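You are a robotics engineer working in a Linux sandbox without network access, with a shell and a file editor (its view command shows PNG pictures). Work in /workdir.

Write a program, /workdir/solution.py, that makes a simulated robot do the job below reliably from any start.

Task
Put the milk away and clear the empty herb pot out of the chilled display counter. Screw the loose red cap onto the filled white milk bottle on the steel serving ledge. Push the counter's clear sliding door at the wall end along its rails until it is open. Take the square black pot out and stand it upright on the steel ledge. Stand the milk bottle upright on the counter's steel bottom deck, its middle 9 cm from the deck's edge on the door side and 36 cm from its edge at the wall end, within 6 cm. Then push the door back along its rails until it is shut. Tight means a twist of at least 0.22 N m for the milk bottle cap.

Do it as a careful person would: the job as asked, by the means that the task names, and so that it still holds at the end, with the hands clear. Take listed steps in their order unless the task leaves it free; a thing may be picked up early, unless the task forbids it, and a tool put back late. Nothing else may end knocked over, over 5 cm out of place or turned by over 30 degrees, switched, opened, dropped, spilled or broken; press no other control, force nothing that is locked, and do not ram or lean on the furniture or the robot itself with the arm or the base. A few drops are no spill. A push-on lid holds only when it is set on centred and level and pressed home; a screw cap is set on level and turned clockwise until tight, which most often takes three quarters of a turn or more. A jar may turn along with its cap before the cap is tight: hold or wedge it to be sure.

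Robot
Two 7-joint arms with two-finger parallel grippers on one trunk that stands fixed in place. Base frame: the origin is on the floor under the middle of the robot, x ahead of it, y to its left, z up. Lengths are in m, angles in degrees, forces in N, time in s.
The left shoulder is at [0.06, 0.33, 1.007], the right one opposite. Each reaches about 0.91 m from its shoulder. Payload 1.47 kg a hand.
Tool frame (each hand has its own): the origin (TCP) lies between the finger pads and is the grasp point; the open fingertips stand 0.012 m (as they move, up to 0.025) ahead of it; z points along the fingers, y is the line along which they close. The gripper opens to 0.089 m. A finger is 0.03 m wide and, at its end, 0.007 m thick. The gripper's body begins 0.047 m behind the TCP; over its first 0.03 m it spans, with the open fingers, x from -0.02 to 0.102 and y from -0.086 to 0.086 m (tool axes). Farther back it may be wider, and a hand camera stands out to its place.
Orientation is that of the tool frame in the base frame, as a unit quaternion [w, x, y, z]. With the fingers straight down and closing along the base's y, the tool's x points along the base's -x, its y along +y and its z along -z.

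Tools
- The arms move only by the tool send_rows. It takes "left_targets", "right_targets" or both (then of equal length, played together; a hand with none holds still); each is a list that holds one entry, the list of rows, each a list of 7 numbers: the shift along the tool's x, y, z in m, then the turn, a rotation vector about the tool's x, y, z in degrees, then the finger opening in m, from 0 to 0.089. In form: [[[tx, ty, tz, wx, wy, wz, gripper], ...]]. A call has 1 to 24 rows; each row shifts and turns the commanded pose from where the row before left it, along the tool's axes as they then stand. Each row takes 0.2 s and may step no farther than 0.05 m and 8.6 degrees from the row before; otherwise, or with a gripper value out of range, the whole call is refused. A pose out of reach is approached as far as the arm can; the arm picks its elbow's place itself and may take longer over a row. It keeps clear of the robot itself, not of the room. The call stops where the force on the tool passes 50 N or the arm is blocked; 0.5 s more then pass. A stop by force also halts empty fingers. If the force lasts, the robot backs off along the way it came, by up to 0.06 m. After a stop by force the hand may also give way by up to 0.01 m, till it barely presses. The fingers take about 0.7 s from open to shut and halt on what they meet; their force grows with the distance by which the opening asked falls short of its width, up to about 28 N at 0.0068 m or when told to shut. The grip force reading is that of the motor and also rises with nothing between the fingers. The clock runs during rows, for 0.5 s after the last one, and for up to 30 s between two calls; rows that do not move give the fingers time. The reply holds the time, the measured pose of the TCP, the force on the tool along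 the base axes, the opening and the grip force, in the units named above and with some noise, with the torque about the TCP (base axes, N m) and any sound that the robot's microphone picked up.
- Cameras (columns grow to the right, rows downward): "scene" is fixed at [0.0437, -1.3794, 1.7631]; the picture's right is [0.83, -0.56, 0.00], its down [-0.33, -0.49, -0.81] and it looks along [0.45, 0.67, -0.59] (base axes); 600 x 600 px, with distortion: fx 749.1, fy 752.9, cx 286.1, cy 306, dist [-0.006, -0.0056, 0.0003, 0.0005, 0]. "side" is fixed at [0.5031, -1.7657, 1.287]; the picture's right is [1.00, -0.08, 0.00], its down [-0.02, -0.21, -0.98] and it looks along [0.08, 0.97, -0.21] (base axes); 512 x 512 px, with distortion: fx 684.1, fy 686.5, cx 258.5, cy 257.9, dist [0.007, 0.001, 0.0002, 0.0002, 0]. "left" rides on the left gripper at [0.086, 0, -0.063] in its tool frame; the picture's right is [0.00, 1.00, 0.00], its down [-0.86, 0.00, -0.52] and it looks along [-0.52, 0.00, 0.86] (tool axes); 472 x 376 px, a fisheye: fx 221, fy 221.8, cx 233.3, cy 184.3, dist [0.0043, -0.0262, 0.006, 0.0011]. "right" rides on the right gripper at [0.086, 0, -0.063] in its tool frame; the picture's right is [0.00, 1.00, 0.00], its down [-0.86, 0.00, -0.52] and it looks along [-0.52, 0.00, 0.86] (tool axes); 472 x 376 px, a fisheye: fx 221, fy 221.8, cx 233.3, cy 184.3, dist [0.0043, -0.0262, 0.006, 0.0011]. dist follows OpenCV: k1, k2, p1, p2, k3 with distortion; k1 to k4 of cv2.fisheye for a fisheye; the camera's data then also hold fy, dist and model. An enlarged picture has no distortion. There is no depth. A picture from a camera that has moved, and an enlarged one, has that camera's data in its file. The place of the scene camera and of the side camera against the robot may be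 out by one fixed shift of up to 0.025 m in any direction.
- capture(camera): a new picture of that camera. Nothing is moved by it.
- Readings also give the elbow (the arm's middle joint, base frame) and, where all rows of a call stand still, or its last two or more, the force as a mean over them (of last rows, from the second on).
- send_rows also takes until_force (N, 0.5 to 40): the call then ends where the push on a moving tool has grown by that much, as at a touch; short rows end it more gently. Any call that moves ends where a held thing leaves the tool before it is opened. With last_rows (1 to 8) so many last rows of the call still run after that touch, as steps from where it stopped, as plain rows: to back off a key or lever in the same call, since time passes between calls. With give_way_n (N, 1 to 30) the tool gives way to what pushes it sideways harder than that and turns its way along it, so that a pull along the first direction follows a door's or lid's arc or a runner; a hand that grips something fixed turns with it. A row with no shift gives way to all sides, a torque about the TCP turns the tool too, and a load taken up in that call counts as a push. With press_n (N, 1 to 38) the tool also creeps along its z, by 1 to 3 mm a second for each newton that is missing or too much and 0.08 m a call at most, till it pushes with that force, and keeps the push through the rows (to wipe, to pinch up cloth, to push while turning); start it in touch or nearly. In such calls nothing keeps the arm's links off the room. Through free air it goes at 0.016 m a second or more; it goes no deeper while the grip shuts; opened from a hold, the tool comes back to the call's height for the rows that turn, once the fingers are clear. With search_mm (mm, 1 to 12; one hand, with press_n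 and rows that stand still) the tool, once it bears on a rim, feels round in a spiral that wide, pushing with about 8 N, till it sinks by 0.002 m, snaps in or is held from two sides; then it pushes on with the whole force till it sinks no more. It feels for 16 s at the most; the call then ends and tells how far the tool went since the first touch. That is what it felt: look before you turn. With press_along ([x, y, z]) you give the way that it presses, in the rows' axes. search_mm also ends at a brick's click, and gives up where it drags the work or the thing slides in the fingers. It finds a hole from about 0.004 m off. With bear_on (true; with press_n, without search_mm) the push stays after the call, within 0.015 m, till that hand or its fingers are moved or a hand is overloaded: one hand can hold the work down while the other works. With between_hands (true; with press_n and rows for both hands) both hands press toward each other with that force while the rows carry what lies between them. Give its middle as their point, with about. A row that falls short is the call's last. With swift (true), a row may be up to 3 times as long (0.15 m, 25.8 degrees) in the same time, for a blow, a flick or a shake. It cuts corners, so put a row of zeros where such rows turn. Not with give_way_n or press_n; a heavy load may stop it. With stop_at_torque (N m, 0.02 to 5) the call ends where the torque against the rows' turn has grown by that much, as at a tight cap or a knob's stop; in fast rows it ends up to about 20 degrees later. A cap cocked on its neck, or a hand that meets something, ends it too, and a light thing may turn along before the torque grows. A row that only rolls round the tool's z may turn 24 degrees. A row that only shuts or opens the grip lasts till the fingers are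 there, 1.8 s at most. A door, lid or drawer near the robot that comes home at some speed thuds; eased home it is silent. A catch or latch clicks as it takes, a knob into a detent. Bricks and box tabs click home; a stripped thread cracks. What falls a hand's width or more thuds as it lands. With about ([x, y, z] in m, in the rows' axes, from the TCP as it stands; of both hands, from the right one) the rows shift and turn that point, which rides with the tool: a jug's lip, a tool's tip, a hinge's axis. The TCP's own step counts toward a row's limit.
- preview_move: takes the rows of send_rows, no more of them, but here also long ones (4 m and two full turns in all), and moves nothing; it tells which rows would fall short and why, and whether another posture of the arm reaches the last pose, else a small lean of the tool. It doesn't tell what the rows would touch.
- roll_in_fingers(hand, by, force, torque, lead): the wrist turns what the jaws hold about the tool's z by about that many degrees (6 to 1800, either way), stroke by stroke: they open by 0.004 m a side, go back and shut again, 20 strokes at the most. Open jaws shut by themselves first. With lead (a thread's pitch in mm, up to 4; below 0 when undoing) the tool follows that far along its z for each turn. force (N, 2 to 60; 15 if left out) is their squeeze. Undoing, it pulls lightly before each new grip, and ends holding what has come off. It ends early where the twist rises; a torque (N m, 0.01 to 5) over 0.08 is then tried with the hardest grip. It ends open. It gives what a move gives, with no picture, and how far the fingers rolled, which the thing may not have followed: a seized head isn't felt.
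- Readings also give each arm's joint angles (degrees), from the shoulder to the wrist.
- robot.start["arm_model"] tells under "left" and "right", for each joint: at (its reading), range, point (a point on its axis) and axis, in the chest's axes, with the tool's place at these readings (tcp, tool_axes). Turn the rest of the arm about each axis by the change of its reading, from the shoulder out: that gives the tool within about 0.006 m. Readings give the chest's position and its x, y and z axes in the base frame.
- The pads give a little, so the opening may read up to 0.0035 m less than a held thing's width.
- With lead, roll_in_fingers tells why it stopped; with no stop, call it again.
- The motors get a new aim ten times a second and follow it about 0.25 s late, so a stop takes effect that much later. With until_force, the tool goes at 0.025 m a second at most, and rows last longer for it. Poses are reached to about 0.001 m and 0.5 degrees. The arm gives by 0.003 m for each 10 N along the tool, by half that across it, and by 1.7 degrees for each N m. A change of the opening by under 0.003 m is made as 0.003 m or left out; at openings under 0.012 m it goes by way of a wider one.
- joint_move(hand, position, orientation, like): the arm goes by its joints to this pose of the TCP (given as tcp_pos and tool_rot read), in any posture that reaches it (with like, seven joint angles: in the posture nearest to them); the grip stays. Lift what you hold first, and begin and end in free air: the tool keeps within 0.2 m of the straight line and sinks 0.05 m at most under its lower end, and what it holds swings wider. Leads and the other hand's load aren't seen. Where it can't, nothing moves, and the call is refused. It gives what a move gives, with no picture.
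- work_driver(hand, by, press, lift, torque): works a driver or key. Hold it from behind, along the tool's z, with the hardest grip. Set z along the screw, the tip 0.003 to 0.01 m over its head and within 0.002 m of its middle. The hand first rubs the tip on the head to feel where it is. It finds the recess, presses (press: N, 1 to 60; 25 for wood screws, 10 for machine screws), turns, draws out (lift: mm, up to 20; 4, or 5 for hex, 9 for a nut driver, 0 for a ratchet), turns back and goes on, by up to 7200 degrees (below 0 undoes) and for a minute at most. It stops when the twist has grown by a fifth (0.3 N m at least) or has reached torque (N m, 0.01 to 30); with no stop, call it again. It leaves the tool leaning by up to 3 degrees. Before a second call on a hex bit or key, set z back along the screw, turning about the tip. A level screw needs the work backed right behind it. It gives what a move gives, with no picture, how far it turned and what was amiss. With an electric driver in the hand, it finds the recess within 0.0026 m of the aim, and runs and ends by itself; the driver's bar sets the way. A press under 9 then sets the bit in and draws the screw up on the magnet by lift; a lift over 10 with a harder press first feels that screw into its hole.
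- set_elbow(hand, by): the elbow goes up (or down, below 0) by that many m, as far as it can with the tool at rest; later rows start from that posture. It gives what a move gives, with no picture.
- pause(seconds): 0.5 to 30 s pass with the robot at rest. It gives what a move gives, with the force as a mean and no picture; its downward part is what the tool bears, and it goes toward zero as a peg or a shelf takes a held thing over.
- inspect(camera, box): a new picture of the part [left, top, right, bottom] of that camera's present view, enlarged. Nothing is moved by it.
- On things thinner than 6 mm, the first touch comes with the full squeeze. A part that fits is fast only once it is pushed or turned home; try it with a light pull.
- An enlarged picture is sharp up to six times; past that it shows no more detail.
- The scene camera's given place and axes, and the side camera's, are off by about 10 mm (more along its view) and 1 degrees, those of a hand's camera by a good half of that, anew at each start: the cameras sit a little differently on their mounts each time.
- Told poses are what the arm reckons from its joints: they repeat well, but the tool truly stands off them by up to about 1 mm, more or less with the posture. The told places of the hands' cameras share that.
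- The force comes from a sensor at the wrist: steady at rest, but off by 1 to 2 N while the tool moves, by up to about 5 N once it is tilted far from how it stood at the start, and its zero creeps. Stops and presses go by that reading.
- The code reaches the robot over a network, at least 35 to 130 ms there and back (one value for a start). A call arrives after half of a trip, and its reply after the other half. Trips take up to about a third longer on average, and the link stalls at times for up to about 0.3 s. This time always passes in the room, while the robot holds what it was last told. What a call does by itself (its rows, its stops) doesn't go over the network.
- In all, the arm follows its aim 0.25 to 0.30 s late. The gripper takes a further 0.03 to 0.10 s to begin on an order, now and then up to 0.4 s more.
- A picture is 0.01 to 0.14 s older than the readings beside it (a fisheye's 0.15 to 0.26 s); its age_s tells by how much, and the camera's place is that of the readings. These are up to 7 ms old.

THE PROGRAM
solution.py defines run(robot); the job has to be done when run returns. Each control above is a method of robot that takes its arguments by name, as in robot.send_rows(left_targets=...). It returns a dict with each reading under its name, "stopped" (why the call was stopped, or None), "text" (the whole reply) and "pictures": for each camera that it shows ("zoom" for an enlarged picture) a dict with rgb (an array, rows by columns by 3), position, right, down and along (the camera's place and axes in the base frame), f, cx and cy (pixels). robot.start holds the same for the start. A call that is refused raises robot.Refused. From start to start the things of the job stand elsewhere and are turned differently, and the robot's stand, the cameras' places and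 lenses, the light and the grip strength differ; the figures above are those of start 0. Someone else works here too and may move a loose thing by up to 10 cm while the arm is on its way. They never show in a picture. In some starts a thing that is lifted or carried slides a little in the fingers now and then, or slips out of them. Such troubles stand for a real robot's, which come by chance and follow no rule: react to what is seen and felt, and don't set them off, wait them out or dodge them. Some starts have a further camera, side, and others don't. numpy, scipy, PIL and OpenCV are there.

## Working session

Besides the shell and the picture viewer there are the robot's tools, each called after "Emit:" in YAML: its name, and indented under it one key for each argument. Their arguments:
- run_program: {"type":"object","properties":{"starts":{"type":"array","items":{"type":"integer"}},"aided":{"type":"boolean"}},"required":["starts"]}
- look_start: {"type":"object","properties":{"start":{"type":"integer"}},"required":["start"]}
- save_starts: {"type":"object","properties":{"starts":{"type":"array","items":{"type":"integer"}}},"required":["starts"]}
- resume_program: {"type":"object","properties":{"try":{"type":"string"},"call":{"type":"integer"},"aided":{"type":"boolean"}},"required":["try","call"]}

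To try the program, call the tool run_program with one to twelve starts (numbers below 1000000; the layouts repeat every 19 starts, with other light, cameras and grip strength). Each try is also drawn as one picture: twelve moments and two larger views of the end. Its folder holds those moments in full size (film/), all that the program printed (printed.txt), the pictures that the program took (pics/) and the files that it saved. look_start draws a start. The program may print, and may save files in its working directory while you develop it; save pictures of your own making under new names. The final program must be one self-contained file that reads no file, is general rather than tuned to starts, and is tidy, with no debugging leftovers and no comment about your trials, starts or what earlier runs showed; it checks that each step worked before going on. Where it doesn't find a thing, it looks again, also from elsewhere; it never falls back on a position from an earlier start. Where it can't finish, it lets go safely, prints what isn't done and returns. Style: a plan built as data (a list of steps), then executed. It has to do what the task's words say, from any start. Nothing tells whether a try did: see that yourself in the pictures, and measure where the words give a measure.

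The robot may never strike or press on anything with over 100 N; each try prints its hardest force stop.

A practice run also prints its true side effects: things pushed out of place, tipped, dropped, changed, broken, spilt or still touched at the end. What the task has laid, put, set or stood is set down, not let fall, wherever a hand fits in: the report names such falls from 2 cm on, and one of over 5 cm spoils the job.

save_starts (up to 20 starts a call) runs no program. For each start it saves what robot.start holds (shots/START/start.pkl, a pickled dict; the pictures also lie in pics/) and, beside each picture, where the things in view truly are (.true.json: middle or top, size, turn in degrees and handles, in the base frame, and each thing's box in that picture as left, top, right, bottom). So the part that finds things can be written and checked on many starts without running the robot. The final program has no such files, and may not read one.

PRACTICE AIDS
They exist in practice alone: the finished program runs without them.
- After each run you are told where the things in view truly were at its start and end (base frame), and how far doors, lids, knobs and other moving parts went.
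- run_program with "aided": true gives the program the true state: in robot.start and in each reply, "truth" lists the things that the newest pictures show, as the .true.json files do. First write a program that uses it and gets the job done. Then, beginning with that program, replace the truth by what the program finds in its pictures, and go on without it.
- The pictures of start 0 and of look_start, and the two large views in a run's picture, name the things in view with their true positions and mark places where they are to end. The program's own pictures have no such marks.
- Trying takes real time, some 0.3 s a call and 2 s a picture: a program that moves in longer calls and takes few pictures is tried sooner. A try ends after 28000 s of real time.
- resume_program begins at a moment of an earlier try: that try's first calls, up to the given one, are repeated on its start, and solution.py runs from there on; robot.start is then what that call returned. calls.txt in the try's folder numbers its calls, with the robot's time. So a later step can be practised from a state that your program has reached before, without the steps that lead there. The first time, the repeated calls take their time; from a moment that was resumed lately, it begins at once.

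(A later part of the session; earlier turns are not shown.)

Emit:
run_program:
  starts: [0]
  aided: true

```text
start 0: the program ran to its end; ended at 27 s after 27 calls; force stops 0; side effects: none; picture: runs/006_start0/film.png
truly, at the start (base frame, m): milk bottle middle [0.558, -0.043, 0.825], turned -79.0 degrees; wall end sliding door middle [0.774, 0.001, 0.964], slid to 0.0 (shut 0.0, open 0.54); square herb pot middle [0.849, 0.043, 0.755], turned -123.0 degrees; steel serving ledge top [0.555, -0.312, 0.71], turned 0.0 degrees; display counter deck top [0.93, -0.312, 0.68], turned 0.0 degrees; milk bottle cap middle [0.55, -0.25, 0.718], turned 0.0 degrees
truly, at the end (base frame, m): milk bottle middle [0.558, -0.043, 0.825], turned -79.0 degrees; wall end sliding door middle [0.774, 0.001, 0.964], slid to 0.0 (shut 0.0, open 0.54); square herb pot middle [0.849, 0.043, 0.755], turned -123.0 degrees; steel serving ledge top [0.555, -0.312, 0.71], turned 0.0 degrees; display counter deck top [0.93, -0.312, 0.68], turned 0.0 degrees; milk bottle cap middle [0.55, -0.25, 0.718], turned 0.0 degrees
truly, parts that move: wall end sliding door slides from 0 (shut) to 540 (open) mm: 0 at the start, 0 to 0 on the way, 0 at the end
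1  ] 0 err [-10.2  -4.2]
     6.1 r joint n0  p[0.3099, -0.4103, 1.127] F[0.1, 0.0, -0.3] T[-0.01, 0.02, 0.0] w0.0889 q[54, -59, -34, 122, -30, 109, -156] off-like 0 
     7.6 l joint n0  p[0.4154, -0.1559, 1.0145] F[-0.3, 0.5, -0.5] T[-0.09, -0.08, -0.03] w0.0889 q[44, 20, 17, 86, -20, 69, -111] off-like 0 
     8.7 l send_ n2  p[0.4153, -0.1563, 1.0161] F[-0.1, 0.6, -0.4] T[-0.09, -0.04, -0.04] w0.0889 q[44, 20, 17, 86, -20, 69, -111] 
   # sight left cap 0.77 [ 0.0374 -0.5776  0.71  ] 0 err [-10.3  -4.6]
   # spot bottle [0.52 0.29]
   # sight left bottle 0.0 [ 0.0625 -0.41    0.71  ] 0 err [ -1.2 -43. ]
     11.4 l joint n0  p[0.3583, -0.167, 1.0245] F[0.3, 0.4, -0.2] T[-0.06, 0.06, -0.03] w0.0889 q[37, 7, 16, 106, 26, 52, -116] off-like 2 
     13.1 l joint n0  p[0.411, -0.1117, 1.0503] F[0.8, 0.1, 0.1] T[0.02, 0.07, -0.12] w0.0889 q[31, -6, 12, 126, 72, 35, -122] off-like 4 
     15.1 l joint n0  p[0.456, 0.0507, 0.9992] F[-0.2, 0.0, 0.2] T[0.03, -0.01, -0.01] w0.0889 q[29, -18, 5, 146, 118, 19, -126] off-like 2 
     16.1 l send_ n2  p[0.4564, 0.0488, 0.9987] F[-0.1, 0.5, 0.2] T[0.01, 0.0, -0.06] w0.0889 q[29, -18, 6, 145, 118, 19, -126] 
   # sight left cap 0.76 [ 0.0565 -0.582   0.71  ] 0 err [ 8.9 -8.1]
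   # sight left bottle 0.61 [ 0.0744 -0.3685  0.71  ] 0 err [ 8.8 -1. ]
     18.9 l joint n0  p[0.4136, -0.0991, 1.0033] F[0.1, 0.4, 0.2] T[0.0, 0.03, -0.04] w0.0889 q[35, -3, 8, 129, 78, 34, -71] off-like 5 
     20.9 l joint n0  p[0.3481, -0.151, 0.9329] F[0.1, 0.5, 0.2] T[-0.06, 0.03, 0.01] w0.0889 q[51, 12, 0, 112, 36, 50, -16] off-like 2 
     22.8 l joint n0  p[0.3607, -0.1302, 0.8657] F[-0.3, -0.3, -0.8] T[0.04, -0.04, -0.01] w0.0889 q[65, 28, -6, 96, -4, 65, 39] off-like 0 
     24.8 l joint n0  p[0.436, -0.1476, 0.8962] F[-0.4, 0.1, -0.1] T[-0.02, -0.07, -0.03] w0.0889 q[76, 43, -10, 79, -45, 81, 94] off-like 0 
     25.9 l joint n0  p[0.4151, -0.2693, 0.9995] F[0.0, 0.2, 0.7] T[-0.02, 0.03, -0.04] w0.0889 q[80, 45, -7, 66, -59, 78, 106] off-like 0 
     27.0 l send_ n2  p[0.4136, -0.2691, 0.9995] F[-0.7, 0.0, 0.1] T[0.0, -0.06, -0.04] w0.0889 q[81, 44, -7, 66, -59, 78, 106] 
   # sight left cap 0.94 [ 0.0547 -0.5674  0.71  ] 0 err [6.5 6.4]
   # sight left bottle 0.5 [ 0.0725 -0.3554  0.71  ] 0 err [ 6.2 12. ]
Stopped: no free way for the arm.
Not done: find the cap and the bottle; screw the cap onto the milk bottle; push the door open; stand the herb pot on the ledge; stand the milk on the deck; push the door shut; take the hands clear
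```

```bash
cd /workdir && head -40 runs/006_start0/printed.txt | cut -c1-250; ls runs/006_start0/pics
```

```text
   # counter [0.475  0.3206 0.    ] 2.71 0.64
Done: find the counter
   # spot cap [1.27]
   # sight left cap 0.97 [ 0.0358 -0.5755  0.71  ] 0 err [-12.1  -2.6]
   # spot bottle [0.66 0.27]
   # sight left bottle 0.62 [ 0.0553 -0.3708  0.71  ] 0 err [-10.2  -4.2]
     6.1 r joint n0  p[0.3099, -0.4103, 1.127] F[0.1, 0.0, -0.3] T[-0.01, 0.02, 0.0] w0.0889 q[54, -59, -34, 122, -30, 109, -156] off-like 0 
     7.6 l joint n0  p[0.4154, -0.1559, 1.0145] F[-0.3, 0.5, -0.5] T[-0.09, -0.08, -0.03] w0.0889 q[44, 20, 17, 86, -20, 69, -111] off-like 0 
     8.7 l send_ n2  p[0.4153, -0.1563, 1.0161] F[-0.1, 0.6, -0.4] T[-0.09, -0.04, -0.04] w0.0889 q[44, 20, 17, 86, -20, 69, -111] 
   # sight left cap 0.77 [ 0.0374 -0.5776  0.71  ] 0 err [-10.3  -4.6]
   # spot bottle [0.52 0.29]
   # sight left bottle 0.0 [ 0.0625 -0.41    0.71  ] 0 err [ -1.2 -43. ]
     11.4 l joint n0  p[0.3583, -0.167, 1.0245] F[0.3, 0.4, -0.2] T[-0.06, 0.06, -0.03] w0.0889 q[37, 7, 16, 106, 26, 52, -116] off-like 2 
     13.1 l joint n0  p[0.411, -0.1117, 1.0503] F[0.8, 0.1, 0.1] T[0.02, 0.07, -0.12] w0.0889 q[31, -6, 12, 126, 72, 35, -122] off-like 4 
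     15.1 l joint n0  p[0.456, 0.0507, 0.9992] F[-0.2, 0.0, 0.2] T[0.03, -0.01, -0.01] w0.0889 q[29, -18, 5, 146, 118, 19, -126] off-like 2 
     16.1 l send_ n2  p[0.4564, 0.0488, 0.9987] F[-0.1, 0.5, 0.2] T[0.01, 0.0, -0.06] w0.0889 q[29, -18, 6, 145, 118, 19, -126] 
   # sight left cap 0.76 [ 0.0565 -0.582   0.71  ] 0 err [ 8.9 -8.1]
   # sight left bottle 0.61 [ 0.0744 -0.3685  0.71  ] 0 err [ 8.8 -1. ]
     18.9 l joint n0  p[0.4136, -0.0991, 1.0033] F[0.1, 0.4, 0.2] T[0.0, 0.03, -0.04] w0.0889 q[35, -3, 8, 129, 78, 34, -71] off-like 5 
     20.9 l joint n0  p[0.3481, -0.151, 0.9329] F[0.1, 0.5, 0.2] T[-0.06, 0.03, 0.01] w0.0889 q[51, 12, 0, 112, 36, 50, -16] off-like 2 
     22.8 l joint n0  p[0.3607, -0.1302, 0.8657] F[-0.3, -0.3, -0.8] T[0.04, -0.04, -0.01] w0.0889 q[65, 28, -6, 96, -4, 65, 39] off-like 0 
     24.8 l joint n0  p[0.436, -0.1476, 0.8962] F[-0.4, 0.1, -0.1] T[-0.02, -0.07, -0.03] w0.0889 q[76, 43, -10, 79, -45, 81, 94] off-like 0 
     25.9 l joint n0  p[0.4151, -0.2693, 0.9995] F[0.0, 0.2, 0.7] T[-0.02, 0.03, -0.04] w0.0889 q[80, 45, -7, 66, -59, 78, 106] off-like 0 
     27.0 l send_ n2  p[0.4136, -0.2691, 0.9995] F[-0.7, 0.0, 0.1] T[0.0, -0.06, -0.04] w0.0889 q[81, 44, -7, 66, -59, 78, 106] 
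   # sight left cap 0.94 [ 0.0547 -0.5674  0.71  ] 0 err [6.5 6.4]
   # sight left bottle 0.5 [ 0.0725 -0.3554  0.71  ] 0 err [ 6.2 12. ]
Stopped: no free way for the arm.
Not done: find the cap and the bottle; screw the cap onto the milk bottle; push the door open; stand the herb pot on the ledge; stand the milk on the deck; push the door shut; take the hands clear
000_left.json
000_left.png
000_right.json
000_right.png
000_scene.json
000_scene.png
000_side.json
000_side.png
001_left.json
001_left.png
002_zoom.json
002_zoom.png
003_left.json
003_left.png
004_zoom.json
004_zoom.png
009_left.json
009_left.png
010_zoom.json
010_zoom.png
011_left.json
011_left.png
012_zoom.json
012_zoom.png
018_left.json
018_left.png
019_zoom.json
019_zoom.png
021_zoom.json
021_zoom.png
029_left.json
029_left.png
030_zoom.json
030_zoom.png
031_zoom.json
031_zoom.png
```

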